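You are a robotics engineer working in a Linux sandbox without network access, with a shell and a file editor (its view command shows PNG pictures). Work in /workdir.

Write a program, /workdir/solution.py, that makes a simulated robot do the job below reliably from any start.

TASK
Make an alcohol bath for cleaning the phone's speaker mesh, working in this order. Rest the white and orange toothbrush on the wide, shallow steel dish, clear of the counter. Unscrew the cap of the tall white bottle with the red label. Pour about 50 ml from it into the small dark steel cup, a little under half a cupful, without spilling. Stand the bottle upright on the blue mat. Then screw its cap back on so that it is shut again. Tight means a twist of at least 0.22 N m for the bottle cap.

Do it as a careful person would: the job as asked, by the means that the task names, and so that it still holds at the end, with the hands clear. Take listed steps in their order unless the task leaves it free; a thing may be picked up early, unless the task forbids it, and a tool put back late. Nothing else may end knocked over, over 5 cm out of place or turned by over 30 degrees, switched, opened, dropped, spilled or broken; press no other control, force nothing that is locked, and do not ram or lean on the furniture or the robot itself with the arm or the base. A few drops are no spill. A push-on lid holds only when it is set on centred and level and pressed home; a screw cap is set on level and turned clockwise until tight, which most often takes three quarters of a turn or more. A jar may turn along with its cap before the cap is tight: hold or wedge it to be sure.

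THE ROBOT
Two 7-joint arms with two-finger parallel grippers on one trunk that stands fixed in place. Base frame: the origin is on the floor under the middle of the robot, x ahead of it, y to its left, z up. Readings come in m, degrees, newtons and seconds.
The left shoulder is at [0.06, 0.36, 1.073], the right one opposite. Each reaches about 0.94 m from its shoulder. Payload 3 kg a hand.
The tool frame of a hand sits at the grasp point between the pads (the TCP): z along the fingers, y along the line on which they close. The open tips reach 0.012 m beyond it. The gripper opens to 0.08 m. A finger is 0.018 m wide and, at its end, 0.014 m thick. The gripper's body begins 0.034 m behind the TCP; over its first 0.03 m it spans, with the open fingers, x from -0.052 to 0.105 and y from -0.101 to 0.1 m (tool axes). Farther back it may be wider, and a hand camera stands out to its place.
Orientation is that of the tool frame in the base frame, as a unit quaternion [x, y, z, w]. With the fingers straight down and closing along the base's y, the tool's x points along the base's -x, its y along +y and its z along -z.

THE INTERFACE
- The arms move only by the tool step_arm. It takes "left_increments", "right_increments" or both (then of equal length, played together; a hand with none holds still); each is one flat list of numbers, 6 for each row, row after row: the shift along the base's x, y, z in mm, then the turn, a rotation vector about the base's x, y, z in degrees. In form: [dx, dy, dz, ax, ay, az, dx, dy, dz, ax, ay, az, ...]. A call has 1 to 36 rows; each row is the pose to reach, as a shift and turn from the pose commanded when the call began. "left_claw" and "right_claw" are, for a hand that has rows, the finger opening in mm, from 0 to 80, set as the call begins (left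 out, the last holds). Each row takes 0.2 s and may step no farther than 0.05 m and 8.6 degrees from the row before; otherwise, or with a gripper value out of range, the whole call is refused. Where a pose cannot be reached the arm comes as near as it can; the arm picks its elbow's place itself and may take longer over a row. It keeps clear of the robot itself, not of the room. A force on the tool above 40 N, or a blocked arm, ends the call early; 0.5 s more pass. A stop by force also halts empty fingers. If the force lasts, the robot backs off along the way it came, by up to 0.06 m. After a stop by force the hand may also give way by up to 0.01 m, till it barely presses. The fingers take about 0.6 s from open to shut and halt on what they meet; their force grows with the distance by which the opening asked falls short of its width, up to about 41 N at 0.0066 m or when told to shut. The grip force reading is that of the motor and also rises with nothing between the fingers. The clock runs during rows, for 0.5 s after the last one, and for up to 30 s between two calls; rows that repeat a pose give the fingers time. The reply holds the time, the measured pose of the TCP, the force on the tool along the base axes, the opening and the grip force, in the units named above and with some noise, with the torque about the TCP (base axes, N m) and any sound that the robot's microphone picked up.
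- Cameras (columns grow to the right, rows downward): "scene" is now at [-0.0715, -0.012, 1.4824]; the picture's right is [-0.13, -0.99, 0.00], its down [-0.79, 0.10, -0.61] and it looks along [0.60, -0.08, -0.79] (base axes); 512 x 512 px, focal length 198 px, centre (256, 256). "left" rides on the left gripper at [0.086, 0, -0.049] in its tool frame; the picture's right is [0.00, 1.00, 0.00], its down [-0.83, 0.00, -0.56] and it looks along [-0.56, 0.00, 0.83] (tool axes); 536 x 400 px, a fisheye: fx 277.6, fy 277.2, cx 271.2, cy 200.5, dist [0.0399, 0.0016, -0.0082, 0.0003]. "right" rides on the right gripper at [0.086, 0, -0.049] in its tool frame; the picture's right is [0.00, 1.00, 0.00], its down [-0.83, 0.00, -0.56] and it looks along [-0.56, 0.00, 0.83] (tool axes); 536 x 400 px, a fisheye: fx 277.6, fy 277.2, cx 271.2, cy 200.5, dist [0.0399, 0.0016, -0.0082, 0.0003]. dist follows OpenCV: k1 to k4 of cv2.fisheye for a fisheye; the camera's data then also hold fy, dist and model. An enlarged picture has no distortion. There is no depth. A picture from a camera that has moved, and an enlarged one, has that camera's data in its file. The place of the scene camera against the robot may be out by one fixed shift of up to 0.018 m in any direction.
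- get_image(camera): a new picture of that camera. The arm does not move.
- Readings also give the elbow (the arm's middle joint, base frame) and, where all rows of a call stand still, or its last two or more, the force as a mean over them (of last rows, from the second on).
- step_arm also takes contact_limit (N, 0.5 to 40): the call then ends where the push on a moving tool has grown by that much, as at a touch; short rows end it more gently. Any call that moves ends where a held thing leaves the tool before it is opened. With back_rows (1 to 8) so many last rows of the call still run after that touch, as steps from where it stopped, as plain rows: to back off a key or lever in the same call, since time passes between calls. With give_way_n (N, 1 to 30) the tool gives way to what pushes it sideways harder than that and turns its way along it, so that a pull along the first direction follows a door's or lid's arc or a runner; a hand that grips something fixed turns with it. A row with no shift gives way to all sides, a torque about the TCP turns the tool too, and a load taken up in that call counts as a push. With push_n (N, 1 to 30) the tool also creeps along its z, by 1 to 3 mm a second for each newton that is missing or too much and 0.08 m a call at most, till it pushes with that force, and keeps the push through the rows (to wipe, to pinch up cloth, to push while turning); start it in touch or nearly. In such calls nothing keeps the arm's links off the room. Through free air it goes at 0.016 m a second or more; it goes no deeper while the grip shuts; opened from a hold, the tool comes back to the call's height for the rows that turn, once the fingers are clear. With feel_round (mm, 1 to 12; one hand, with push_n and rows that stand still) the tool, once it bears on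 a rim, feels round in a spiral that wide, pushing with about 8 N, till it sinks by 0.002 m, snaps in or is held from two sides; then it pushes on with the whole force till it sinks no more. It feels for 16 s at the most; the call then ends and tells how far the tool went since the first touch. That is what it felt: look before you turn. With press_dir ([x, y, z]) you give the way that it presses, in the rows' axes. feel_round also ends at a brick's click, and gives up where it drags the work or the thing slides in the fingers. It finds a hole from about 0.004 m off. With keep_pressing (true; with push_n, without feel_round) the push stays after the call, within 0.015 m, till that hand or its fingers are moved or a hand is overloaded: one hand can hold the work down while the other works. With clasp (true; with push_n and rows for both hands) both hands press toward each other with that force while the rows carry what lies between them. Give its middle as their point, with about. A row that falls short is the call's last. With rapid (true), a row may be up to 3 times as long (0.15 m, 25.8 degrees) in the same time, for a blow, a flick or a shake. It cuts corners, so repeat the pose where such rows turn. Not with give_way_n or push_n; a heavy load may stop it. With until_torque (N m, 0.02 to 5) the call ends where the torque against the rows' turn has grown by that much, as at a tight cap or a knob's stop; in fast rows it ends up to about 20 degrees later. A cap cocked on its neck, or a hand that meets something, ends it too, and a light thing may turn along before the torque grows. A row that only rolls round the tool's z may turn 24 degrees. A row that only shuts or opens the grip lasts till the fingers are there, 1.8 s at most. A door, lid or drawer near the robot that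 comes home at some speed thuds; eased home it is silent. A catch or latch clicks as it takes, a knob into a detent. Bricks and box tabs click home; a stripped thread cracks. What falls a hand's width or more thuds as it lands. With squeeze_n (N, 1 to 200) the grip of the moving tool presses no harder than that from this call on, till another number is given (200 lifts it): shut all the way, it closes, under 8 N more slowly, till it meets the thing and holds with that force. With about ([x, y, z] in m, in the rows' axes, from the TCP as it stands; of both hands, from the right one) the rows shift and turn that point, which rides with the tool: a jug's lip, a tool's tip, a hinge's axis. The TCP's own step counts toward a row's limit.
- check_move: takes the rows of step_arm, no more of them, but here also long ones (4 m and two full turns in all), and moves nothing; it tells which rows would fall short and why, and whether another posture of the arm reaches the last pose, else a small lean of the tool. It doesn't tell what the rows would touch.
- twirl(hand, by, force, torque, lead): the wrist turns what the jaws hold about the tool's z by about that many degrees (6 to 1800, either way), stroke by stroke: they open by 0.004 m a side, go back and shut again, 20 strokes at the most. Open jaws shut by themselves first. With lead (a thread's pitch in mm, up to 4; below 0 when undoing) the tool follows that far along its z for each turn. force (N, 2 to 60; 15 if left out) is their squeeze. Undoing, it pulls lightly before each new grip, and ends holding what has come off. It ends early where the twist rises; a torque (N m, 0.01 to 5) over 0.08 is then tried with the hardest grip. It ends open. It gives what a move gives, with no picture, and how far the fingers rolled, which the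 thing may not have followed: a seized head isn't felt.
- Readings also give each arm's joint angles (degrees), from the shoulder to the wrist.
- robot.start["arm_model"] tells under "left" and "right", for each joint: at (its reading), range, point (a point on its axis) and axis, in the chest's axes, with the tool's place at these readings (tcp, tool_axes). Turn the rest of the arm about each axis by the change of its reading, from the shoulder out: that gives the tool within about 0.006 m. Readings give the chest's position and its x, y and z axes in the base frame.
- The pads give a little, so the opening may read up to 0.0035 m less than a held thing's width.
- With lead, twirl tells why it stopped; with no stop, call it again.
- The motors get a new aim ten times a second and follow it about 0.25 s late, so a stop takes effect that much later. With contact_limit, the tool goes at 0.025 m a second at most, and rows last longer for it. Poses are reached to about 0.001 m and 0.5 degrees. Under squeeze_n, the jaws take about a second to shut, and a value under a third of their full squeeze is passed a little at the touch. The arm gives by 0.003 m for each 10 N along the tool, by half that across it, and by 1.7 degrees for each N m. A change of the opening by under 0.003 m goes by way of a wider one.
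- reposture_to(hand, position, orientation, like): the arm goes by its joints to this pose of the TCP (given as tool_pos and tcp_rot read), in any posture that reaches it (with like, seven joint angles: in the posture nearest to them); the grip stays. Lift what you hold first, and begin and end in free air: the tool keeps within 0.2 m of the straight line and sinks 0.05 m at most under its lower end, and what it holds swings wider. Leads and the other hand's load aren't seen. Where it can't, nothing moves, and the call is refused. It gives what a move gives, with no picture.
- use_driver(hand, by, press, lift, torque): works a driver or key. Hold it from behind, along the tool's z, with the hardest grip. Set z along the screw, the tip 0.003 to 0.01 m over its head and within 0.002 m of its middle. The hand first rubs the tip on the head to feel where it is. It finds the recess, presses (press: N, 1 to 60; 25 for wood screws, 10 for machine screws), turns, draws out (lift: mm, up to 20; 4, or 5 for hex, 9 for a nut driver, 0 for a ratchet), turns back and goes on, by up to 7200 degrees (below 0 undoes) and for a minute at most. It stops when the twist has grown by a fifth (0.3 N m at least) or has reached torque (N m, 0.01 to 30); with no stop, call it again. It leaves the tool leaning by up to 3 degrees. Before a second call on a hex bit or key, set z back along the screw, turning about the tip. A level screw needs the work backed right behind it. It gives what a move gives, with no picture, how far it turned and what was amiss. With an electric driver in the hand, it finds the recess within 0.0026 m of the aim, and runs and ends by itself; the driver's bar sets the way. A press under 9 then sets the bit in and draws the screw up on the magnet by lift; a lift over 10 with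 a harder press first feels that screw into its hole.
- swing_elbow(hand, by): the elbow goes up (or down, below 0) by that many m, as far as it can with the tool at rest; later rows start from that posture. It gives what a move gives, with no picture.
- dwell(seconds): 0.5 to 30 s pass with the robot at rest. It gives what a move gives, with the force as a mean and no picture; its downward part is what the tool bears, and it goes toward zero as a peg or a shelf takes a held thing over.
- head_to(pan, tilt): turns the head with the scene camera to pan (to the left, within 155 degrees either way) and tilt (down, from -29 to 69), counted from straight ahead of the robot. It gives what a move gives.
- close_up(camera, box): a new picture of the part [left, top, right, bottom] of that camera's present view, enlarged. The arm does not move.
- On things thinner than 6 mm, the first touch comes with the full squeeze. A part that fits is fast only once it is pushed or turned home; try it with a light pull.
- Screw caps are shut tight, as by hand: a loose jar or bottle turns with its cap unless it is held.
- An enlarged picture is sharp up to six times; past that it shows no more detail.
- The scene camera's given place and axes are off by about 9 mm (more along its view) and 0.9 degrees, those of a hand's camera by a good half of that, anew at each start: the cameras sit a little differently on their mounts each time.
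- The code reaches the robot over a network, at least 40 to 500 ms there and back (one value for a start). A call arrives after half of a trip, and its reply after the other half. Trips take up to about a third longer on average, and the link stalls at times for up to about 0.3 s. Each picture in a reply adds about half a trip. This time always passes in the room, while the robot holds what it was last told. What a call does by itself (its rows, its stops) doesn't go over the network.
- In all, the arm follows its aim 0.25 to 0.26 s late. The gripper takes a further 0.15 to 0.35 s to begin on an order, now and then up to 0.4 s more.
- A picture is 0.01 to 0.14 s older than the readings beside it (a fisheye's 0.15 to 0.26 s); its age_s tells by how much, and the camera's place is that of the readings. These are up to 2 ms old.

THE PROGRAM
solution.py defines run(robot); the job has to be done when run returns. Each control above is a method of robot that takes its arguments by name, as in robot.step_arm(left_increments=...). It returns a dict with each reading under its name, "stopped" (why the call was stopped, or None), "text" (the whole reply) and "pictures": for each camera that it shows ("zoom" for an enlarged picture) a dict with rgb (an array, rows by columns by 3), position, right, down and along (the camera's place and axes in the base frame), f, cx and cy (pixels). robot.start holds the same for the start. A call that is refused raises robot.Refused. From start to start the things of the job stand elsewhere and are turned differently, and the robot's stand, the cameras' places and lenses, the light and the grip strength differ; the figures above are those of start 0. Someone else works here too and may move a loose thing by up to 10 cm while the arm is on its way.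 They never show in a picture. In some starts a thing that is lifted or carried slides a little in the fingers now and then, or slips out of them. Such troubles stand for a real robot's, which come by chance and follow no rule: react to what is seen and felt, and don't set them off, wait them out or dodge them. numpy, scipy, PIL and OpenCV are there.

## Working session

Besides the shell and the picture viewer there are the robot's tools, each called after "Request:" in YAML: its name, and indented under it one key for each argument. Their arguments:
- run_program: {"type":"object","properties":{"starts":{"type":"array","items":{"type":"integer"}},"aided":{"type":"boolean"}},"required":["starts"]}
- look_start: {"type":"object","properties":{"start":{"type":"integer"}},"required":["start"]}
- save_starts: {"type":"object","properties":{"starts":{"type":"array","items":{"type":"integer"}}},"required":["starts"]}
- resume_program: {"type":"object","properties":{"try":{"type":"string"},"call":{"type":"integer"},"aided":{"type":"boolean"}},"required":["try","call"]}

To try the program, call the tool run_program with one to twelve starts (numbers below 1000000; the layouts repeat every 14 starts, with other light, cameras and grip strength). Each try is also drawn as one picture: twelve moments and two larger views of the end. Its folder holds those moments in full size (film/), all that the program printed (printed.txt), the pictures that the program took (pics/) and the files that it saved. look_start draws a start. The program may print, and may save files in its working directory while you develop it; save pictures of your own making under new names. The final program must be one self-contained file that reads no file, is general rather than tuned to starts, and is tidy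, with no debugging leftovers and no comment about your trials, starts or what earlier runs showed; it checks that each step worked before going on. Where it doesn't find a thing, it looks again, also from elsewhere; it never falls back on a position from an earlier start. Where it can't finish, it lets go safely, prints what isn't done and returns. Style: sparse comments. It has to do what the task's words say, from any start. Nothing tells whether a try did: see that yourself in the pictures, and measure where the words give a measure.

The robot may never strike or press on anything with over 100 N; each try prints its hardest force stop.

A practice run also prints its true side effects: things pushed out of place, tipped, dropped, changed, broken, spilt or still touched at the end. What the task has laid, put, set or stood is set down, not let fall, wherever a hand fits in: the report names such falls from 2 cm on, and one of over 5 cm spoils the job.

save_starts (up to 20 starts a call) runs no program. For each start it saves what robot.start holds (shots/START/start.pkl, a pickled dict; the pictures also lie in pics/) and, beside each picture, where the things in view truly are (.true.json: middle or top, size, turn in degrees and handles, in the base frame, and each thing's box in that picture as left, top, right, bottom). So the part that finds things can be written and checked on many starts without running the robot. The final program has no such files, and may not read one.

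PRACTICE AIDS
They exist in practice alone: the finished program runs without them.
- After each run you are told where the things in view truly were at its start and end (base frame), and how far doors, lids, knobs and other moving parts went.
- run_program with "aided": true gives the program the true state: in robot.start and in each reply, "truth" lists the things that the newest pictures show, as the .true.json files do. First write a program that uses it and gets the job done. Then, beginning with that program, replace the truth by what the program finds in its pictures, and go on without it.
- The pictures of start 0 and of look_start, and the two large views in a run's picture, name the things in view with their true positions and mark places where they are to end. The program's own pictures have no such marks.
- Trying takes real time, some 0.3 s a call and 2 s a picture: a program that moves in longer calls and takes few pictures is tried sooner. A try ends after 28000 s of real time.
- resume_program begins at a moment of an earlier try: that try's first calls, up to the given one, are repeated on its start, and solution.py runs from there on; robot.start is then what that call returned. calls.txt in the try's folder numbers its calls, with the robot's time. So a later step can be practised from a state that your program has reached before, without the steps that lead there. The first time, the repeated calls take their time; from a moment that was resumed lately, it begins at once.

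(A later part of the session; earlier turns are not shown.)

```bash
cd /workdir && sed -n 268,345p dev/p6_job.py && cat dev/p4_fit.py
```

```text
        self.go('right', (p, r), (at_height(p, self.level + 0.27), r), step=0.025)

    def held_foot(self):
        p, r = self.pose('right')
        return p + r @ self.hold

    def work_spot(self):
        """A bare place on the counter where the left hand reaches the cap and the right one fits low."""
        grid = Grid(*BENCH, 0.005)
        points = grid.points(self.level)
        rims = [self.place[name] + radius * spokes(UP, 12)
                for name, radius in (('bottle', BOTTLE_R + 0.006), ('cup', CUP_R), ('dish', DISH_R))]
        cost = 4 * clutter_map(self.views, grid, self.level) + np.linalg.norm(points - self.place['bottle'], axis=-1)
        cost += 50 * np.maximum(BOTTLE_R - depth_in(points, np.vstack([self.outline] + rims)), 0)
        cost += 50 * np.maximum(BOTTLE_R + 0.008 + depth_in(points, self.outline), 0)
        cost += 20 * np.maximum(np.linalg.norm((points - SHOULDERS['left'])[..., :2], axis=-1) - CAP_REACH, 0)
        for spot, _ in grid.peaks(-cost, self.level, 40, 0.008):
            for yaw in range(50, 20, -5):
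                if not self.cup_in_way(spot, yaw) and flat_distance(spot, self.place['cup']) > 0.1:
                    return spot, yaw
        raise Trouble('there is no free place to open the bottle')

    def check_bottle(self):
        """Notes where the bottle sits in the fingers."""
        if not self.holds_bottle():
            raise Slipped('the bottle slipped out of the fingers')
        hold, score = fit_grip(self.look('right'), *self.pose('right'))
        if score > 0.38:
            self.hold = hold
        if self.sound_grip and (-self.hold[0] > min(0.045 - self.stand[1][0], 0.135) or self.hold[2] > 0.0105):
            self.sound_grip = False
            raise Slipped('the bottle kept sliding in the fingers')

    def handle(self, step):
        """Does a step with the bottle, and begins it again with a new grip after a slip."""
        for attempt in range(6):
            try:
                if attempt and self.holds_bottle():
                    self.put_back()
                elif attempt:
                    self.place['bottle'] = at_height(self.held_foot(), self.level)
                    self.park()
                    self.back_out(0.07)
                    self.take_bottle()
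                return step()
            except Slipped as slip:
                last = slip
        raise last

    def lift(self, height):
        self.go('right', self.side_grip(at_height(self.held_foot(), self.level + height)), step=0.008)
        self.check_bottle()

    def carry(self, foot, yaw):
        """Moves the upright bottle in stages, and lifts it by as much as it slides."""
        self.yaw, bumps = yaw, 0
        for _ in range(12):
            start, hold = self.held_foot(), self.hold
            part = min(0.2 / max(flat_distance(start, foot), 1e-6), 1)
            stage = at_height(start + part * (foot - start), max(foot[2], start[2] + part * (foot[2] - start[2])))
            way = [self.side_grip(stage)]
            if stage[2] > start[2] + 0.005:
                way.insert(0, (self.pose('right')[0] + (stage[2] - start[2]) * UP, None))
            stopped = self.follow('right', way, step=0.012, spin=2.5, contact_limit=6)
            self.check_bottle()
            if stopped:
                bumps += 1
                foot = foot + 0.01 * UP
            elif part == 1 and self.hold[0] > hold[0] - 0.008:
                return
            if bumps > 3:
                break
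        raise Trouble(f'the bottle could not be carried ({stopped})')

    def travel(self, foot, yaw):
        """Carries the bottle there high enough to clear the cup, and round the cup if that lies between."""
        self.tip_up()
        self.park()
WALL_HEIGHTS = np.arange(0.040, 0.001, -0.00025)
GLOW = 0.0004       # a white thing looks wider by this much a side


def trace(view, image, points, outward, reach, feature):
    """Rays to the feature that lies within `reach` of each point, along `outward`, and its strength.

    The feature is 'fall' (darker outward), 'rise' or 'line' (thin and bright).
    """
    offsets = np.linspace(-reach, reach, 41)
    pixels = view.project(points[:, None] + offsets[:, None] * outward[:, None])
    step = np.linalg.norm(pixels[:, -1] - pixels[:, 0], axis=1, keepdims=True) / 40 + 1e-6
    along = unit(pixels[:, -1] - pixels[:, 0] + 1e-9)[:, None]
    if feature == 'line':
        response = view.sample(pixels, image) - np.maximum(*(view.sample(pixels + k * along, image) for k in (-4, 4)))
    else:
        response = view.sample(pixels - 1.2 * along, image) - view.sample(pixels + 1.2 * along, image)
        response = response if feature == 'fall' else -response
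    response = response * (1 - 0.5 * (offsets / reach) ** 2)
    best = np.clip(np.argmax(response, 1), 1, 39)
    rows = np.arange(len(points))
    shift = crest(*(response[rows, best + k] for k in (-1, 0, 1)))
    found = pixels[rows, best] + along[:, 0] * step * shift[:, None]
    h, w = image.shape
    inside = (found > 3).all(1) & (found < [w - 4, h - 4]).all(1)
    return view.rays(found), response[rows, best] * inside


def spokes(axis, count):
    u = unit(np.cross(axis, [1, 0, 0] if abs(axis[0]) < 0.8 else [0, 1, 0]))
    angles = np.linspace(0, 2 * np.pi, count, endpoint=False)[:, None]
    return np.cos(angles) * u + np.sin(angles) * np.cross(axis, u)


def fit_ring(view, centre, radius, feature, reach, axis, moves):
    """The centre of a ring, free to shift along `moves`, and the share of the ring that was seen."""
    out, centre, share = spokes(axis, 120), np.array(centre, float), 0.0
    image = np.log(blur(view.rgb.mean(2), 1.0) + 15)
    for span in (reach, reach / 2, 0.0008, 0.0006):
        rays, strength = trace(view, image, centre + radius * out, out, span, feature)
        rays = rays[strength > 0.03]
        if len(rays) < 30:
            return centre, 0.0

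        def misses(shift):
            c = centre + shift @ moves - view.eye
            return (np.linalg.norm(rays * (c @ axis) / (rays @ axis)[:, None] - c, axis=1) - radius) * 1000
        shift = least_squares(lambda x: np.r_[misses(x), 200 * x], np.zeros(len(moves)),
                              loss='soft_l1', f_scale=0.1, x_scale=0.001).x
        share = float(np.sum(abs(misses(shift)) < 0.2 + 10 * radius)) / len(out)
        centre = centre + shift @ moves
    return centre, share


def find_ring(view, centre, radius, feature, reach, axis=UP, moves=np.eye(3)):
    """Like `fit_ring`, for a ring that may lie up to `reach` away along the first two moves."""
    steps = np.arange(-reach, reach + 1e-6, 0.0005)
    centres = centre + np.stack(np.meshgrid(steps, steps), -1).reshape(-1, 2) @ moves[:2]
    out, image = spokes(axis, 32), np.log(blur(view.rgb.mean(2), 1.5) + 15)
    inner, on, outer = (view.sample(view.project(centres[:, None] + (radius + d) * out), image)
                        for d in (-0.0008, 0, 0.0008))
    response = {'fall': inner - outer, 'rise': outer - inner, 'line': on - np.maximum(inner, outer)}[feature]
    best = centres[np.argmax(np.clip(response, -0.15, 0.15).sum(1))]
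    return fit_ring(view, best, radius, feature, 0.0015, axis, moves)


def flanks(eye, foot, axis, heights):
    """Points on both outlines of the bottle, as seen from `eye`, and the way out at each."""
    radii = np.interp(heights, *PROFILE)
    slopes = np.gradient(radii, heights)
    rise = (eye - foot) @ axis
    toward = eye - foot - rise * axis
    far = np.linalg.norm(toward)
    cosine = np.clip((radii - slopes * (heights - rise)) / far, -1, 1)[:, None]
    out = np.vstack([(cosine * toward + side * np.sqrt(1 - cosine**2) * np.cross(axis, toward)) / far
                     for side in (-1, 1)])
    heights, radii, slopes = (np.tile(x, 2)[:, None] for x in (heights, radii, slopes))
    return foot + heights * axis + radii * out, unit(out - slopes * axis)


def fit_bottle(views, foot):
    """The foot of the standing bottle from its flanks, and the share of the worse flank that was seen."""
    images = [whiteness(v) for v in views]
    foot, share = np.array(foot, float), 0.0
    for span in (0.009, 0.004, 0.002):
        gaps, normals = [], []
        for view, image in zip(views, images):
            points, out = flanks(view.eye, foot, UP, np.linspace(0.012, 0.152, 48))
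            rays, strength = trace(view, image, points, out, span, 'fall')
            sight = points - view.eye
            gap = np.sum((rays * np.linalg.norm(sight, axis=1, keepdims=True) - sight) * out, 1) - GLOW
            gaps.append(np.where((strength > 0.06) & (abs(np.sum(unit(sight) * out, 1)) < 0.01), gap, np.nan))
            normals.append(out[:, :2])
        gaps, normals = np.array(gaps), np.array(normals)
        seen = np.isfinite(gaps)
        if seen.sum() < 16:
            return foot, 0.0
        shift = least_squares(lambda x: np.r_[(gaps - normals @ x)[seen] * 1000, 30 * x], np.zeros(2),
                              loss='cauchy', f_scale=0.5, x_scale=0.001).x
        foot[:2] += shift
        share = float((abs(gaps - normals @ shift) < 0.001).reshape(len(views), 2, -1).mean((0, 2)).min())
    return foot, share


def far_wall(view, rim):
    """The cup's far inner wall, unrolled; rows are WALL_HEIGHTS."""
    around = np.array([heading(bearing(rim - view.eye) + a) for a in np.arange(-32, 33)])
    h = WALL_HEIGHTS[:, None, None]
    points = rim + (h - CUP_H) * UP + (CUP_FLOOR_R + CUP_TAPER * (h - CUP_FLOOR)) * around
    return np.log(view.sample(view.project(points)) + 10)


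def cup_volume(empty, wall):
    """Millilitres under the highest line at which the wall differs from the empty cup's."""
    change = np.median(wall - empty, axis=1)
    upper = ndimage.uniform_filter1d(change, 4, axis=0, origin=1)
    edge = np.linalg.norm(upper[5:] - upper[:-5], axis=1)
    rows = np.flatnonzero(edge > 0.05)
    if len(rows) == 0:
        return 0.0
    depth = max(WALL_HEIGHTS[rows[0] + np.argmax(edge[rows[0]:rows[0] + 6]) + 1] - CUP_FLOOR, 0)
    return float(np.pi * (CUP_FLOOR_R + CUP_TAPER * depth / 2) ** 2 * depth * 1e6)


def fit_grip(view, p, r):
    """The held bottle's foot in the tool frame, from the outline of its shoulder, and the match (0 to 1)."""
    image = np.log(blur(view.rgb, 1.5) + 15)
    white = np.percentile(image.max(-1), 90)

    def match(hold):
        points, out = flanks(view.eye, p + r @ hold, r[:, 0], np.linspace(0.112, 0.182, 36))
        pixels = view.project(points + np.array([-0.003, -0.001, 0.001])[:, None, None] * out)
        seen = view.covers(pixels[2], fingers=False)
        deep, inner, outer = view.sample(pixels, image)
        edge = np.linalg.norm(inner - outer, axis=-1) - 2 * np.linalg.norm(inner - deep, axis=-1)
        bright = np.clip((inner.max(-1) - white + 0.65) / 0.3, 0, 1)
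        return float(np.sum(np.clip(edge / 0.3, -0.5, bright) * seen) / max(seen.sum(), 30))
    hold = max(np.mgrid[-155:-65:2, -2:3, -2:20:2].reshape(3, -1).T / 1000, key=match)
    hold = max(hold + np.mgrid[-4:5:2, -2:3, -4:5:2].reshape(3, -1).T / 2000, key=match)
    return hold * [1, 0, 1], match(hold)
```

```bash
cd /workdir && cat dev/p2_view.py dev/p3_find.py
```

```text
class View:
    """A picture with its camera; `mount` is the camera's error (shift, rotation vector) in its own axes."""

    def __init__(self, picture, hand, mount):
        self.data, self.hand = picture, hand
        self.rgb = picture['rgb'].astype(np.float32)
        self.f = np.array([picture['f'], picture.get('fy', picture['f'])])
        self.centre = np.array([picture['cx'], picture['cy']]) - 0.5
        self.dist = picture['dist'] if picture.get('model') == 'fisheye' else None
        self.remount(mount)

    def remount(self, mount):
        u, _, vt = np.linalg.svd(np.column_stack([self.data[k] for k in ('right', 'down', 'along')]))
        self.eye = self.data['position'] + u @ vt @ mount[:3]
        self.axes = u @ vt @ Rotation.from_rotvec(mount[3:]).as_matrix()

    def _warp(self, t):
        k = self.dist
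        return t * (1 + t**2 * (k[0] + t**2 * (k[1] + t**2 * (k[2] + t**2 * k[3]))))

    def project(self, points):
        c = (np.asarray(points, float) - self.eye) @ self.axes
        if self.dist is None:
            scale = 1 / np.maximum(c[..., 2], 1e-6)
        else:
            r = np.hypot(c[..., 0], c[..., 1]) + 1e-12
            scale = self._warp(np.minimum(np.arctan2(r, c[..., 2]), 1.5)) / r
        return c[..., :2] * scale[..., None] * self.f + self.centre

    def rays(self, pixels):
        n = (np.asarray(pixels, float) - self.centre) / self.f
        if self.dist is not None:
            d = np.linalg.norm(n, axis=-1, keepdims=True) + 1e-12
            t = d
            for _ in range(6):
                t = t * d / self._warp(t)
            n = n * np.tan(t) / d
        return unit(np.concatenate([n, np.ones_like(n[..., :1])], -1)) @ self.axes.T

    def covers(self, pixels, fingers=True):
        """False outside the picture and where the hand's own fingers may be."""
        h, w = self.rgb.shape[:2]
        x, y = pixels[..., 0], pixels[..., 1]
        inside = (x > 1) & (x < w - 2) & (y > 1) & (y < h - 2)
        if self.dist is not None:
            inside &= (y < np.interp(abs(x - self.centre[0]), [45, 46, 75, 76], [385, 345, 345, 255])) | (not fingers)
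            inside &= np.linalg.norm((pixels - self.centre) / self.f, axis=-1) < 1.03
        return inside

    def sample(self, pixels, image=None):
        image = self.rgb if image is None else image
        p = np.clip(pixels, -10, 2000).astype(np.float32).reshape(-1, pixels.shape[-2], 2)
        out = cv2.remap(image, p[..., 0], p[..., 1], cv2.INTER_LINEAR, borderMode=cv2.BORDER_REPLICATE)
        return out.reshape(pixels.shape[:-1] + image.shape[2:])

    def plan(self, grid, z, fingers=True):
        """The picture laid flat on the level z, and where that is valid."""
        pixels = self.project(grid.points(z))
        return self.sample(pixels), self.covers(pixels, fingers)


class Grid:
    """A level raster: rows along x, columns along y."""

    def __init__(self, low, high, step):
        self.low, self.step = np.array(low[:2], float), step
        self.shape = tuple(np.ceil((np.array(high[:2]) - self.low) / step).astype(int))

    @classmethod
    def around(cls, point, reach, step):
        return cls(np.array(point[:2]) - reach, np.array(point[:2]) + reach, step)

    def place(self, cells, z):
        xy = self.low + np.asarray(cells, float) * self.step
        return np.concatenate([xy, np.full_like(xy[..., :1], z)], -1)

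    def points(self, z):
        return self.place(np.moveaxis(np.indices(self.shape), 0, -1), z)

    def peaks(self, score, z, count, apart):
        score, found = score.copy(), []
        for _ in range(count):
            cell = np.unravel_index(np.argmax(score), score.shape)
            found.append((self.place(cell, z), float(score[cell])))
            cv2.circle(score, (int(cell[1]), int(cell[0])), int(apart / self.step), -1e3, -1)
        return found


def blur(image, sigma):
    return cv2.GaussianBlur(image, (0, 0), sigma)


def texture(view, grid, z, sigma):
    image, valid = view.plan(grid, z)
    grey = np.sqrt(image.mean(2) + 4)
    return blur(grey, 0.8) - blur(grey, sigma), valid


def counter_level(views, middle):
    """The level at which the views agree best."""
    grid = Grid.around(middle, 0.25, 0.004)

    def agreement(z):
        maps = [texture(v, grid, z, 4) for v in views]
        maps = [np.clip(t, -1, 1) * valid for t, valid in maps]
        return sum((a * b).sum() for i, a in enumerate(maps) for b in maps[:i])
    return max(np.arange(0.70, 0.90, 0.008), key=agreement)


def calibrate(views, middle, level):
    """The camera's mount error and the counter's level, from patches seen in several views."""
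    grid, half, search = Grid.around(middle, 0.33, 0.00125), 10, 14
    mount = np.zeros(6)
    for _ in range(2):
        maps = [texture(v, grid, level, 5) for v in views]
        usable = [ndimage.minimum_filter(valid, 2 * half + 9, mode='constant') for _, valid in maps]
        mask = usable[0].astype(np.uint8)
        edge = half + search + 1
        mask[:edge], mask[-edge:], mask[:, :edge], mask[:, -edge:] = 0, 0, 0, 0
        corners = cv2.goodFeaturesToTrack(maps[0][0], 400, 0.004, 9, mask=mask, blockSize=9)
        tracks = []
        for c, r in corners.reshape(-1, 2).astype(int):
            patch = maps[0][0][r - half:r + half + 1, c - half:c + half + 1]
            track = np.full((len(views), 2), np.nan)
            track[0] = r, c
            for i in range(1, len(views)):
                window = maps[i][0][r - edge + 1:r + edge, c - edge + 1:c + edge]
                match = cv2.matchTemplate(window, patch, cv2.TM_CCOEFF_NORMED)
                a, b = np.unravel_index(np.argmax(match), match.shape)
                if usable[i][r, c] and match[a, b] > 0.8 and 0 < min(a, b) and max(a, b) < 2 * search:
                    track[i] = (r + a - search + crest(*match[a - 1:a + 2, b]),
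                                c + b - search + crest(*match[a, b - 1:b + 2]))
            if np.isfinite(track[:, 0]).sum() >= 3:
                tracks.append(track)
        if len(tracks) < 25:
            return None
        tracks = np.array(tracks)
        seen = np.isfinite(tracks[..., 0])
        cells = np.where(seen[..., None], tracks, tracks[:, :1])
        pixels = [v.project(grid.place(cells[:, i], level)) for i, v in enumerate(views)]

        def meet(m):
            for v in views:
                v.remount(m)
            rays = np.stack([v.rays(p) for v, p in zip(views, pixels)], 1)
            across = (np.eye(3) - rays[..., None] * rays[..., None, :]) * seen[..., None, None]
            eyes = np.array([v.eye for v in views])
            points = np.linalg.solve(across.sum(1), np.einsum('nvij,vj->ni', across, eyes)[..., None])[..., 0]
            return points, np.einsum('nvij,nvj->nvi', across, points[:, None] - eyes)

        def misses(m):
            return np.r_[meet(m)[1][seen].ravel() * 1000, m[:3] * 20, m[3:] * 10]
        mount = least_squares(misses, mount, loss='cauchy', f_scale=0.25, x_scale=0.005).x
        points, miss = meet(mount)
        good = np.linalg.norm(miss, axis=2).max(1) < 0.0009
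        if good.sum() < max(20, 0.3 * len(good)):
            return None
        level = float(np.percentile(points[good, 2], 20))
    return mount, level


def crest(a, b, c):
    """Offset of the top of the parabola through three neighbours."""
    return np.clip(0.5 * (a - c) / np.minimum(a - 2 * b + c, -1e-9), -1, 1)


def ring_map(view, grid, z, radius):
    """How well the edges on the level z follow a circle round each cell (0 to 1), and the share in view."""
    image, valid = view.plan(grid, z, fingers=False)
    grey = blur(np.log(image.mean(2) + 15), 0.8)
    gr, gc = np.gradient(grey)
    slope = (gr + 1j * gc) ** 2
    slope = slope / (abs(slope) + 0.015 ** 2) * valid
    n = int(radius / grid.step) + 5
    offset = np.add.outer(np.arange(-n, n + 1), 1j * np.arange(-n, n + 1))
    ring = np.exp(-0.5 * ((abs(offset) - radius / grid.step) / 1.2) ** 2)
    ring /= ring.sum()
    wave = ring * np.exp(2j * np.angle(offset))

    def sweep(a, kernel):
        return cv2.filter2D(a.astype(np.float32), -1, kernel.astype(np.float32), borderType=cv2.BORDER_CONSTANT)
    return sweep(slope.real, wave.real) + sweep(slope.imag, wave.imag), sweep(valid, ring)


def find_rings(views, grid, z, radius, count=3):
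    maps = [ring_map(v, grid, z, radius) for v in views]
    score = sum(m for m, _ in maps) / np.maximum(sum(s for _, s in maps), 0.5 * len(views) + 0.3)
    return grid.peaks(score, z, count, radius)


def whiteness(view):
    return np.log(blur(0.6 * view.rgb.min(2) + 0.4 * view.rgb.max(2), 0.7) + 15)


def find_bottle(views, grid, level):
    """The foot whose two flanks best part something white from something darker, and how well (0 to 1)."""
    feet, total, count = grid.points(level), 0, 0
    for view in views:
        white = whiteness(view)
        lit = np.median(white) + 0.35
        away = (feet - view.eye) * [1, 1, 0]
        far = np.maximum(np.linalg.norm(away, axis=-1, keepdims=True), 1e-6)
        sine = np.minimum(BOTTLE_R / far, 1)
        for side in (-1, 1):
            out = (side * np.sqrt(1 - sine**2) * np.cross(away, UP) - sine * away) / far
            for h in np.arange(0.015, 0.14, 0.02):
                inner, outer = (view.project(feet + h * UP + r * out) for r in (BOTTLE_R - 0.007, BOTTLE_R + 0.007))
                seen = view.covers(inner) & view.covers(outer) & (sine[..., 0] < 0.7)
                a, b = view.sample(inner, white), view.sample(outer, white)
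                total = total + seen * np.clip(np.minimum(a - b, 2 * (a - lit)) / 0.5, -0.5, 1)
                count = count + seen
    return grid.peaks(total / np.maximum(count, 7 * len(views) + 4), level, 1, BOTTLE_R)[0]


def colours(image):
    """Soft masks of the mat's blue, the brush's orange, and white."""
    r, g, b = np.moveaxis(image + 8, -1, 0)
    top, low = image.max(-1) + 8, image.min(-1) + 8
    blue = (np.minimum(g, b) > 1.45 * r) & (g > 0.6 * b) & (b > 0.75 * g) & (g > 60)
    hue = (g - b) / np.maximum(r - b, 1)
    orange = np.clip((r / b - 1.3) / 0.5, 0, 1) * (hue > 0.24) * (hue < 0.62) * (r > 80)
    white = np.clip((low / top - 0.6) / 0.15, 0, 1) * np.clip((low - 75) / 40, 0, 1)
    return blue, orange.astype(np.float32), white.astype(np.float32)


def mean_plan(views, grid, z, feature):
    plans = [v.plan(grid, z) for v in views]
    return sum(feature(image) * valid for image, valid in plans) / np.maximum(sum(valid for _, valid in plans), 1)


def find_brush(views, grid, level):
    """The brush's middle, the way to its tail and the match (0 to 1), from its orange tail and white neck."""
    z = level + 0.011
    orange = mean_plan(views, grid, z, lambda image: colours(image)[1]).astype(np.float32)
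    white = mean_plan(views, grid, z, lambda image: colours(image)[2]).astype(np.float32)
    body = np.minimum(orange + white, 1)
    n = int(0.1 / grid.step)
    offset = np.moveaxis(np.indices((2 * n + 1, 2 * n + 1)) - n, 0, -1) * grid.step

    def match(angle):
        along, across = offset @ heading(angle)[:2], abs(offset @ heading(angle + 90)[:2])

        def mean(image, start, end, inner, outer):
            kernel = ((along > start) & (along < end) & (across >= inner) & (across < outer)).astype(np.float32)
            return cv2.filter2D(image, -1, kernel / kernel.sum(), borderType=cv2.BORDER_CONSTANT)
        line = mean(body, -0.085, 0.09, 0, 0.005) - mean(body, -0.085, 0.09, 0.011, 0.018)
        tail = mean(orange, 0.04, 0.085, 0, 0.005) - mean(orange, -0.085, -0.04, 0, 0.005)
        neck = np.minimum(mean(white, -0.07, -0.04, 0, 0.005), mean(white, 0.01, 0.035, 0, 0.005))
        return grid.peaks(np.minimum(line * 0.7 + tail * 0.3, 3 * np.minimum(tail, neck)), z, 1, 0.01)[0] + (angle,)
    middle, score, angle = max((match(a) for a in range(0, 360, 6)), key=lambda m: m[1])

    offset = (grid.points(z) - middle)[..., :2]
    along, across = offset @ heading(angle)[:2], offset @ heading(angle + 90)[:2]
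    near = (abs(along) < 0.085) & (abs(across) < 0.012) & (body > 0.4)
    patch = orange * (along > 0.028) * (along < 0.11) * (abs(across) < 0.012)
    if near.sum() < 30 or patch.sum() < 10:
        return middle, heading(angle), 0.0
    axis = np.linalg.svd(offset[near] - offset[near].mean(0), full_matrices=False)[2][0]
    axis *= np.sign(axis @ heading(angle)[:2])
    waist = np.tensordot(patch, offset) @ axis / patch.sum() - BRUSH_PATCH
    beside = offset[near & (abs(offset @ axis - waist) < 0.02)]
    if len(beside) == 0:
        return middle, heading(angle), 0.0
    centre = beside.mean(0) + axis * (waist - beside.mean(0) @ axis)
    return middle + np.r_[centre, 0], np.r_[axis, 0], score


def orange_in_dish(views, dish):
    """The area and the height of the orange on which the views agree within the dish's rim."""
    grid = Grid.around(dish, DISH_R, 0.0015)
    inside = np.linalg.norm(grid.points(dish[2]) - dish, axis=-1) < DISH_R - 0.005

    def area(height):
        masks = [colours(v.plan(grid, dish[2] + height)[0])[1] for v in views]
        return float((np.min(masks, 0) * inside).sum()) * grid.step**2
    return max((area(height), height) for height in np.arange(0.005, 0.1, 0.005))


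def find_mat(views, grid, level):
    """The mat's outline, and for each cell how far it lies inside bare blue."""
    blue = mean_plan(views, grid, level + MAT_H, lambda image: colours(image)[0]) > 0.5
    labels, count = ndimage.label(ndimage.binary_closing(blue, iterations=1))
    if count == 0:
        return None
    mat = labels == 1 + np.argmax(np.bincount(labels.ravel())[1:])
    if mat.sum() * grid.step**2 < 0.02:
        return None
    outline = cv2.convexHull(np.argwhere(mat).astype(np.int32))[:, 0]
    return grid.place(outline, level), ndimage.distance_transform_edt(mat) * grid.step


def clutter_map(views, grid, level):
    """The share of things other than bare counter under a bottle that stands on each cell."""
    plans = [v.plan(grid, level) for v in views]
    stack = np.array([np.where(valid[..., None], np.log(blur(image, 1) + 10), np.nan) for image, valid in plans])
    seen = np.isfinite(stack[..., 0]).any(0)
    bare = np.nanmedian(stack, axis=(1, 2), keepdims=True)
    change = np.nan_to_num(stack - bare, nan=9)
    shade = change.mean(-1)
    tint = np.linalg.norm(change - shade[..., None], axis=-1)
    odd = (np.maximum(abs(shade - 0.1) / 0.45, tint / 0.13).min(0) > 1) | ~seen
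    n = int((BOTTLE_R + 0.012) / grid.step)
    disc = cv2.getStructuringElement(cv2.MORPH_ELLIPSE, (2 * n + 1, 2 * n + 1)).astype(np.float32)
    return cv2.filter2D(odd.astype(np.float32), -1, disc / disc.sum())


def depth_in(points, corners):
    """How far each point lies inside the corners' convex hull; below zero outside."""
    faces = ConvexHull(corners[:, :2]).equations
    return -(points[..., :2] @ faces[:, :2].T + faces[:, 2]).max(-1)
```

```bash
cd /workdir && ls runs/030_start307 runs/030_start307/film | head -60; cat runs/030_start307/printed.txt; sed -n 45,140p runs/030_start307/calls.txt | cut -c1-170; cat dev/log.py dev/tail.py
```

```text
runs/030_start307:
calls.txt
film
film.png
pics
printed.txt
solution.py

runs/030_start307/film:
00_0s.png
01_20s.png
02_43s.png
03_69s.png
04_82s.png
05_141s.png
06_158s.png
07_194s.png
08_217s.png
09_259s.png
10_293s.png
11_345s.png
{'lip': 0.002, 'H': 0.084, 'dip': 30} AIM raised 0 q[-18, 22, -15, 128, 88, 63, -44] @85.1 0 1 @86.2 0 0 @86.9 0 0 @88.0 6 6 10 9 17 12 13 16 @83.8 12 P12 @88.8 22 27 30 24 29 35 35 35 @89.4 41 43 45 45 @89.7 49 @85.8 50 P50
45 83.2 s step_arm
46 86.0 s step_arm
47 86.3 s close_up
48 92.2 s step_arm
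49 94.2 s step_arm
50 94.5 s close_up
51 96.2 s step_arm
52 99.6 s step_arm
53 141.3 s twirl
54 144.9 s step_arm
55 148.7 s step_arm
56 149.0 s close_up
57 155.0 s step_arm
58 157.0 s step_arm
59 157.3 s close_up
60 163.4 s step_arm
61 164.8 s step_arm
62 168.0 s step_arm
63 168.3 s get_image
64 178.3 s step_arm
65 178.6 s get_image
66 180.5 s dwell
67 180.8 s get_image
68 184.8 s step_arm
69 185.1 s get_image
70 187.0 s dwell
71 187.3 s get_image
72 194.4 s step_arm
73 194.6 s get_image
74 196.6 s dwell
75 196.9 s get_image
76 203.8 s step_arm
77 204.1 s get_image
78 206.0 s dwell
79 206.3 s get_image
80 211.8 s dwell
81 216.8 s step_arm
82 217.0 s close_up
83 218.6 s step_arm
84 218.9 s get_image
85 220.8 s dwell
86 221.1 s get_image
87 222.1 s close_up
88 227.7 s step_arm
89 227.9 s get_image
90 229.8 s dwell
91 230.1 s get_image
92 231.1 s close_up
93 231.7 s close_up
94 235.0 s step_arm
95 235.3 s close_up
96 240.3 s dwell
97 245.1 s dwell
98 248.2 s step_arm
99 250.0 s dwell
100 250.3 s close_up
101 252.2 s dwell
102 252.5 s close_up
103 254.7 s step_arm
104 256.4 s dwell
105 256.7 s close_up
106 258.7 s dwell
107 259.0 s close_up
108 261.1 s step_arm
109 262.9 s dwell
110 263.2 s close_up
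111 265.1 s dwell
112 265.4 s close_up
113 267.6 s step_arm
114 269.4 s dwell
115 269.6 s close_up
116 271.6 s dwell
117 271.9 s close_up
118 273.8 s dwell
119 274.1 s close_up
120 276.2 s dwell
121 276.5 s close_up
122 278.5 s dwell
123 278.8 s close_up
124 280.8 s dwell
125 281.0 s close_up
126 283.0 s dwell
127 283.2 s close_up
128 285.2 s dwell
129 285.5 s close_up
130 287.8 s step_arm
131 292.6 s dwell
132 292.9 s close_up
133 296.8 s step_arm
134 298.6 s dwell
135 298.9 s close_up
136 300.8 s dwell
137 301.1 s close_up
138 303.0 s dwell
139 303.3 s close_up
140 305.3 s dwell
import functools, traceback, time
np.set_printoptions(precision=4, suppress=True, linewidth=220)
T0 = time.time()
LOG = {'n': 0, 'truth': {}}
NAMES = {'brush': 'toothbrush', 'dish': 'steel parts dish', 'bottle': 'alcohol bottle', 'cup': 'steel rinse cup', 'mat': 'silicone repair mat', 'cap': 'bottle cap'}
def short(x):
    if isinstance(x, np.ndarray): return str(x.round(4)) if x.size < 8 else 'arr'
    if isinstance(x, (tuple, list)): return '(' + ','.join(short(v) for v in x[:6]) + ')'
    if isinstance(x, (float, np.floating)): return f'{x:.4f}'
    return str(x)[:60]
def true(name):
    t = LOG['truth'].get(NAMES[name]); return None if t is None else (t.get('centre'), t.get('tilt'), t.get('yaw'))
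def logged(name):
    f = globals()[name]
    def g(*a, **k):
        r = f(*a, **k); print(f'   [{LOG["n"]}] {name}', short(r)); return r
    globals()[name] = g
for n in ['calibrate', 'find_brush', 'find_rings', 'find_bottle', 'fit_bottle', 'find_ring', 'cup_volume', 'orange_in_dish', 'fit_grip'] + globals().get('MORE_LOGS', []):
    if n in globals(): logged(n)
_call = Rig.call
def call(self, name, **a):
    r = _call(self, name, **a); LOG['n'] += 1
    for t in r.get('truth') or []:
        o = LOG.setdefault('shown', {}).get(t['name'])
        if t['name'] in NAMES.values() and (o is None or np.linalg.norm(np.array(o['centre']) - t['centre']) > 0.0015):
            LOG['shown'][t['name']] = t
            if o: print('   TRUE', t['name'], t['centre'], 'tilt', t.get('tilt'))
        LOG['truth'][t['name']] = t
    if name == 'get_image':
        h = a['camera']; p, R = self.pose(h); 0 and print('   CAM', h, ((r['pictures'][h]['position'] - p) @ R * 1000).round(1), ((r['pictures'][h]['position'] - p - R @ CAMERA) * 1000).round(1))
    if 'left_tool_pos' in r:
        hands = [h for h in ('left', 'right') if a.get('hand') == h or h + '_increments' in a]
        for h in hands:
            print(f'{LOG["n"]} {r["clock"]:.0f}s R{time.time() - T0:.0f} {name} {h[0]}', r[h + '_tool_pos'], 'q', [round(x) for x in r[h + '_joint angles']], 'F', r[h + '_force'], 'w', r[h + '_gripper_width'], r['stopped'] or '')
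        if name == 'twirl' or 'feel_round' in a: print('   TEXT', r['text'].split('head pan')[-1].replace('\n', ' | '))
        if name == 'dwell': print(f'{LOG["n"]} dwell', a['seconds'], r['right_mean force'], r['left_mean force'])
        snd = [l for l in r['text'].split('\n') if re.search('sound|thud|click|crack|hear', l, re.I)]
        if snd: print('   SOUND', snd)
    return r
import re
Rig.call = call
_spot = Bench.spot
def spot(self, name, *a):
    r = _spot(self, name, *a); t = true(name)
    print(f'  SPOT {name}', r, short(self.place.get(name)), 'true', t, 'ERR', None if not (t and r) else ((self.place[name][:2] - t[0][:2]) * 1000).round(1)); return r
Bench.spot = spot
def method_logged(name):
    f = getattr(Job, name)
    def g(self, *a, **k):
        print(f'>> {name}', short(a)); r = f(self, *a, **k); print(f'<< {name}', short(r)); return r
    setattr(Job, name, g)
for n in [k for k, v in vars(Job).items() if callable(v) and not k.startswith('_') and k not in
          ('side_grip', 'cup_in_way', 'easy_yaw', 'brush_grip', 'dish_grip', 'held_foot', 'holds_bottle', 'holds_cap', 'pour_grip', 'check_bottle', 'read_cup', 'on_aim', 'gauge', 'beside_cup', 'wall', 'weigh', 'find_mouth')] + ['seek']:
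    method_logged(n)

_check = Job.check_bottle
def check(self):
    try: _check(self)
    except Slipped as e: print('   SLIPPED', e); raise
    finally:
        t = LOG['truth'].get('alcohol bottle'); p, r = self.pose('right')
        print(f'   GRIP {-self.hold[0]:.3f} true {0.093 + (p - t["centre"]) @ r[:, 0] if t else 0:.3f} depth {self.hold[2]:.3f} true {(t["centre"] - p) @ r[:, 2] if t else 0:.3f}')
Job.check_bottle = check

_tip = Job.tip
def tip(self, t, **k):
    r = _tip(self, t, **k); print('   REACHED', round(r, 2)); return r
Job.tip = tip
_gauge = Job.gauge
def gauge(self, *a):
    print('   AT', round(float(np.degrees(np.arccos(self.pose('right')[1][2, 0]))), 2)); return _gauge(self, *a)
Job.gauge = gauge
import sys
_run = run
def run(robot):
    for t in robot.start.get('truth') or []: LOG['truth'][t['name']] = t
    try: _run(robot)
    except Exception: traceback.print_exc(file=sys.stdout)
    print('=' * 3000)
```

View /workdir/runs/030_start307/film.png

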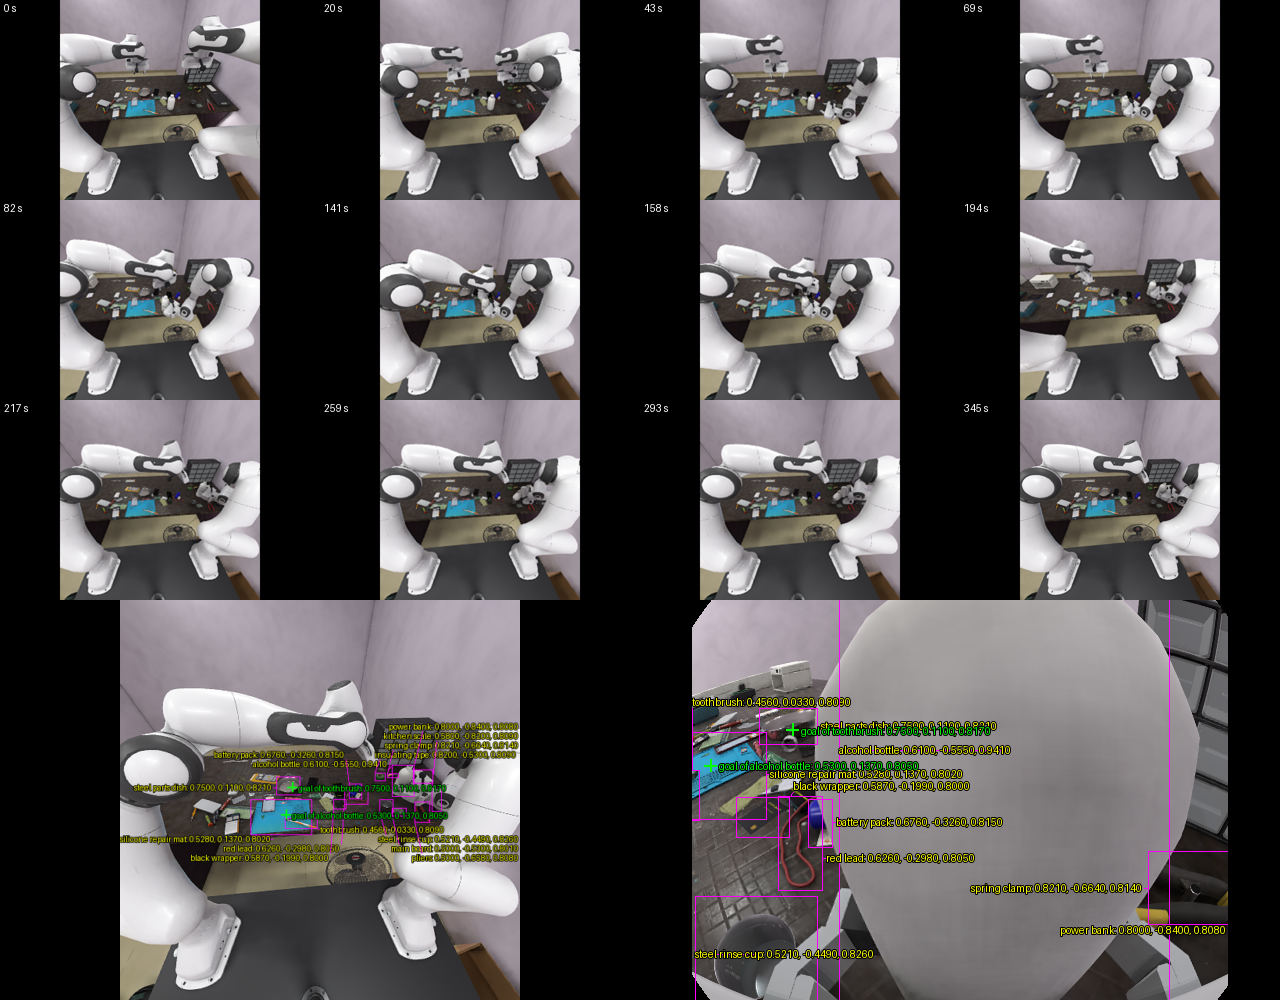

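```bash
cd /workdir && ls runs/030_start307/pics | head -80
```

```text
000_left.json
000_left.png
000_right.json
000_right.png
000_scene.json
000_scene.png
002_left.json
002_left.png
003_right.json
003_right.png
006_right.json
006_right.png
008_left.json
008_left.png
009_right.json
009_right.png
012_left.json
012_left.png
013_right.json
013_right.png
015_right.json
015_right.png
018_left.json
018_left.png
019_right.json
019_right.png
021_left.json
021_left.png
022_right.json
022_right.png
023_zoom.json
023_zoom.png
025_right.json
025_right.png
026_zoom.json
026_zoom.png
027_right.json
027_right.png
029_right.json
029_right.png
032_right.json
032_right.png
034_right.json
034_right.png
040_right.json
040_right.png
043_right.json
043_right.png
045_right.json
045_right.png
057_zoom.json
057_zoom.png
061_zoom.json
061_zoom.png
069_zoom.json
069_zoom.png
073_zoom.json
073_zoom.png
079_right.json
079_right.png
082_right.json
082_right.png
084_right.json
084_right.png
086_right.json
086_right.png
088_right.json
088_right.png
091_right.json
091_right.png
093_right.json
093_right.png
095_right.json
095_right.png
098_right.json
098_right.png
101_zoom.json
101_zoom.png
104_right.json
104_right.png
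```

```bash
cd /workdir && python3 -c "
from PIL import Image
import glob
fs=sorted(glob.glob('runs/030_start307/film/*.png'))
print([Image.open(f).size for f in fs][:2])
ims=[Image.open(f).convert('RGB') for f in fs[5:9]]
W,H=ims[0].size
out=Image.new('RGB',(1400,1000))
for i,im in enumerate(ims):
    c=im.crop((int(W*0.2),int(H*0.25),int(W*0.9),int(H*0.75))).resize((700,500),Image.LANCZOS)
    out.paste(c,((i%2)*700,(i//2)*500))
out.save('v/a.png')
"; cat dev/resume.py; cat res.sh; cat dev/inject.py | head -80
```

```text
[(640, 400), (640, 400)]
RESUME = 'gASVNQMAAAAAAABLA0tXfZQojAVtb3VudJR9lCiMBGxlZnSUjBZudW1weS5fY29yZS5tdWx0aWFycmF5lIwMX3JlY29uc3RydWN0lJOUjAVudW1weZSMB25kYXJyYXmUk5RLAIWUQwFilIeUUpQoSwFLBoWUaAeMBWR0eXBllJOUjAJmOJSJiIeUUpQoSwOMATyUTk5OSv////9K/////0sAdJRiiUMwY0HC6LH5Qb+HxGLBBixsPwqKYOoQ9jy/hLDWi3LiWj9G8Z3Yqnl+P1xlkXqpz3c/lHSUYowFcmlnaHSUaAZoCUsAhZRoC4eUUpQoSwFLBoWUaBOJQzAePUChQ8RwP3uJEq3cLmE/jrDPwy4SdD+RLyrw02eAv3jbqlQnX2I/eidiZ3lTdz+UdJRidYwFbGV2ZWyURz/pmxTynr1EjAVwbGFjZZR9lCiMA21hdJRoBmgJSwCFlGgLh5RSlChLAUsDhZRoE4lDGHoUrkfheuI/RIts5/upwT9EvZ7yFJvpP5R0lGKMBWJydXNolGgGaAlLAIWUaAuHlFKUKEsBSwOFlGgTiUMY1IWCy10m4D8WFCHC1HOgP0S9nvIUm+k/lHSUYowEZGlzaJRoBmgJSwCFlGgLh5RSlChLAUsDhZRoE4lDGJqZmZmZmek/2M73U+Oluz9EvZ7yFJvpP5R0lGKMBmJvdHRsZZRoBmgJSwCFlGgLh5RSlChLAUsDhZRoE4lDGCmYqhLGUOE/k1h0fUXdw79EvZ7yFJvpP5R0lGKMA2N1cJRoBmgJSwCFlGgLh5RSlChLAUsDhZRoE4lDGAuTUd/L3OI/eft/eX+x279EvZ7yFJvpP5R0lGJ1jAR0YWlslGgGaAlLAIWUaAuHlFKUKEsBSwOFlGgTiUMYBITduJuf2r8P9JjDixntvwAAAAAAAAAAlHSUYowDeWF3lEsyjARob2xklGgGaAlLAIWUaAuHlFKUKEsBSwOFlGgTiUMYMzMzMzMzs78AAAAAAAAAAPyp8dJNYnA/lHSUYowFc3RhbmSUSzJoUIaUjApzb3VuZF9ncmlwlIiMBHRpbHSUSwCMBGZ1bGyUTowGcG91cmVklEsAdYeULg=='; VAR = dict(fwd=0.012, dwell=1, plan=[(87,1),(88.5,8),(89,5),(90,5)], **{'from':85.5})
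#!/bin/bash
# res.sh RUN STAGE extra files...
cd /workdir; L=$(grep "^STATE $2 " runs/$1/printed.txt); echo "RESUME = '$(echo $L | cut -d' ' -f4)'" > dev/resume.py; echo "call $(echo $L | cut -d' ' -f3)"; shift; shift
./mk.sh dev/log.py "$@" dev/resume.py dev/stages.py

LAYOUTS = [(.545,-.196),(.487,-.173),(.519,-.372),(.621,-.279),(.535,-.125),(.467,-.353),(.553,-.226),(.501,-.328),(.516,-.173),(.571,-.182),(.597,-.227),(.549,-.292),(.517,-.193),(.495,-.188)]
def layout(self):
    if not hasattr(self, 'L'): self.L = int(np.argmin(np.linalg.norm(np.array(LAYOUTS) - self.place['bottle'][:2], axis=1))); print('LAYOUT', self.L)
    return self.L
DONE = set()
def hook(method, when, L, action):
    f = getattr(Job, method)
    def g(self, *a, **k):
        def fire():
            if layout(self) == L and (method, when, L) not in DONE:
                DONE.add((method, when, L)); print('INJECT', method, when); action(self)
        if when == 'before': fire()
        r = f(self, *a, **k)
        if when == 'after': fire()
        return r
    setattr(Job, method, g)
def shift(name, dx, dy, turned=0):
    def act(self):
        self.place[name] = self.place[name] + [dx, dy, 0]
        if turned: self.tail = turn(UP, turned) @ self.tail
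    return act
def fail(self): raise Trouble('injected')
def lose(self):
    self.grip('right', 80); p, r = self.pose('right'); self.go('right', (p - 0.07 * r[:, 2], r)); self.grip('right', 0)
def mat(self):
    grid, inside = self.blue; grid.low = grid.low + [-0.02, -0.098]; self.place['mat'] = self.place['mat'] + [-0.02, -0.098, 0]
def bottle(dx, dy):
    def act(self):
        f = self.refind
        def g(hand, name):
            f(hand, name)
            if name == 'bottle': shift(name, dx, dy)(self); self.refind = f
        self.refind = g
    return act
_survey = Job.survey
def survey(self):
    _survey(self); layout(self)
Job.survey = survey
for h in HOOKS(): hook(*h)
_glance = Bench.glance
def glance(self, hand, name):
    r = _glance(self, hand, name)
    if name == 'mat': print('   MATDEPTH', r, round(float(depth_in(self.held_foot(), self.outline)), 3))
    return r
Bench.glance = glance
```

View /workdir/v/a.png

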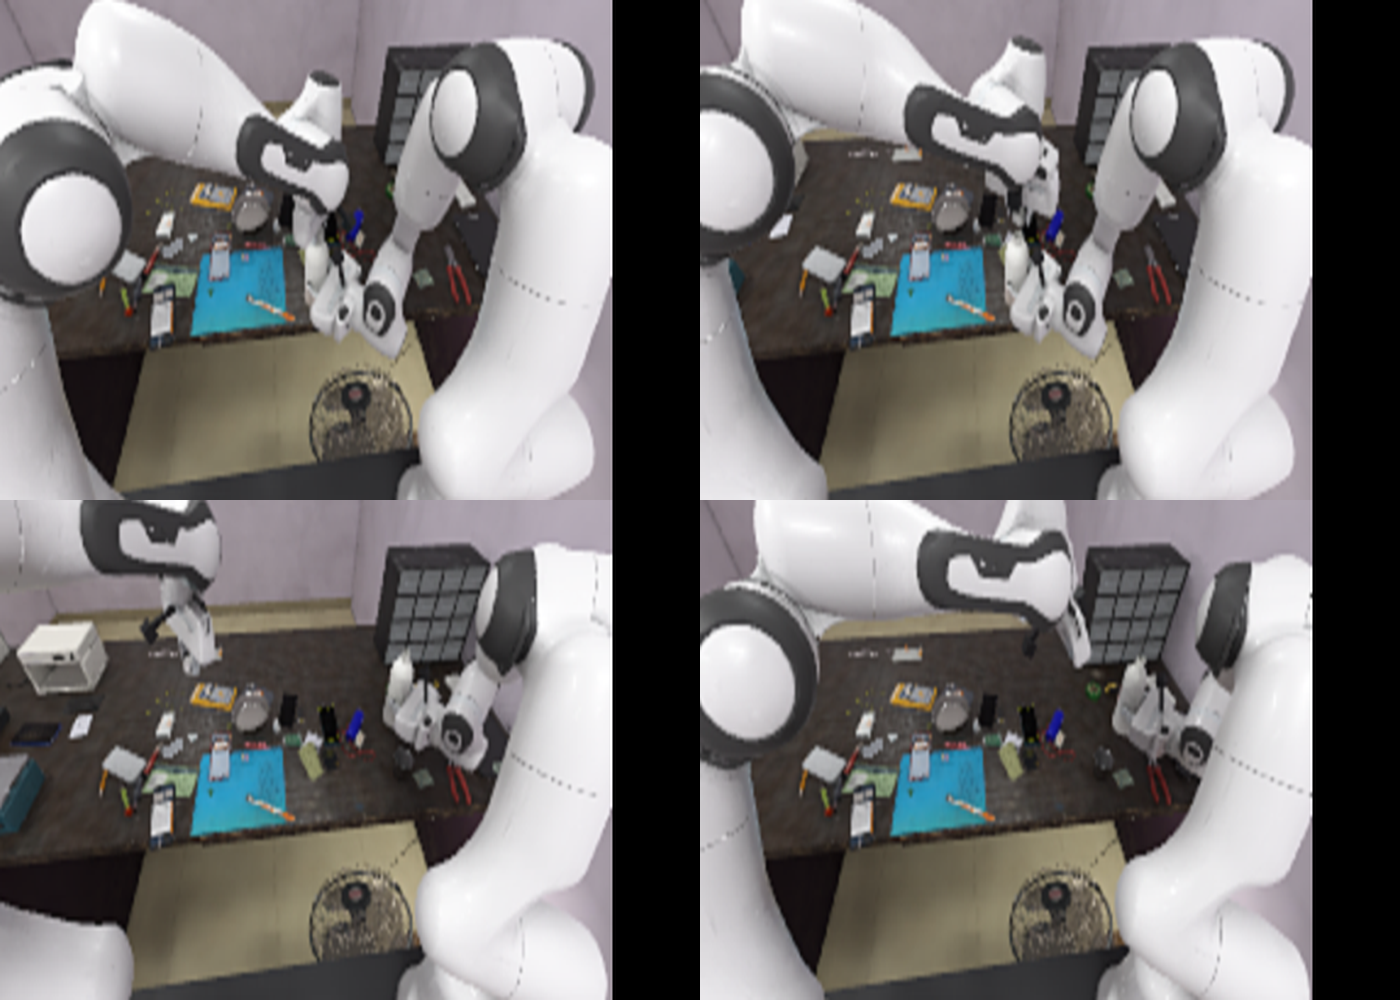

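```bash
cd /workdir && cat > solution.py <<'EOF'
import numpy as np
def run(robot):
    s = robot.start
    print({k: s[k] for k in ('clock', 'left_tool_pos', 'left_tcp_rot', 'left_gripper_width', 'left_finger_force')})
    print(s['text'][-600:])
    r = robot.get_image(camera='left')
    for t in r.get('truth') or []:
        if 'cap' in t['name'] or 'bottle' in t['name']: print(t['name'], t['centre'], t.get('tilt'))
EOF
python3 - <<'EOF'
from PIL import Image
ims=[Image.open(f'/workdir/runs/030_start307/pics/{n}_zoom.png').convert('RGB').resize((400,400)) for n in ('057','061','069','073')]
out=Image.new('RGB',(1600,400))
for i,im in enumerate(ims): out.paste(im,(i*400,0))
out.save('/workdir/v/a.png')
EOF
```

```text
(no output)
```

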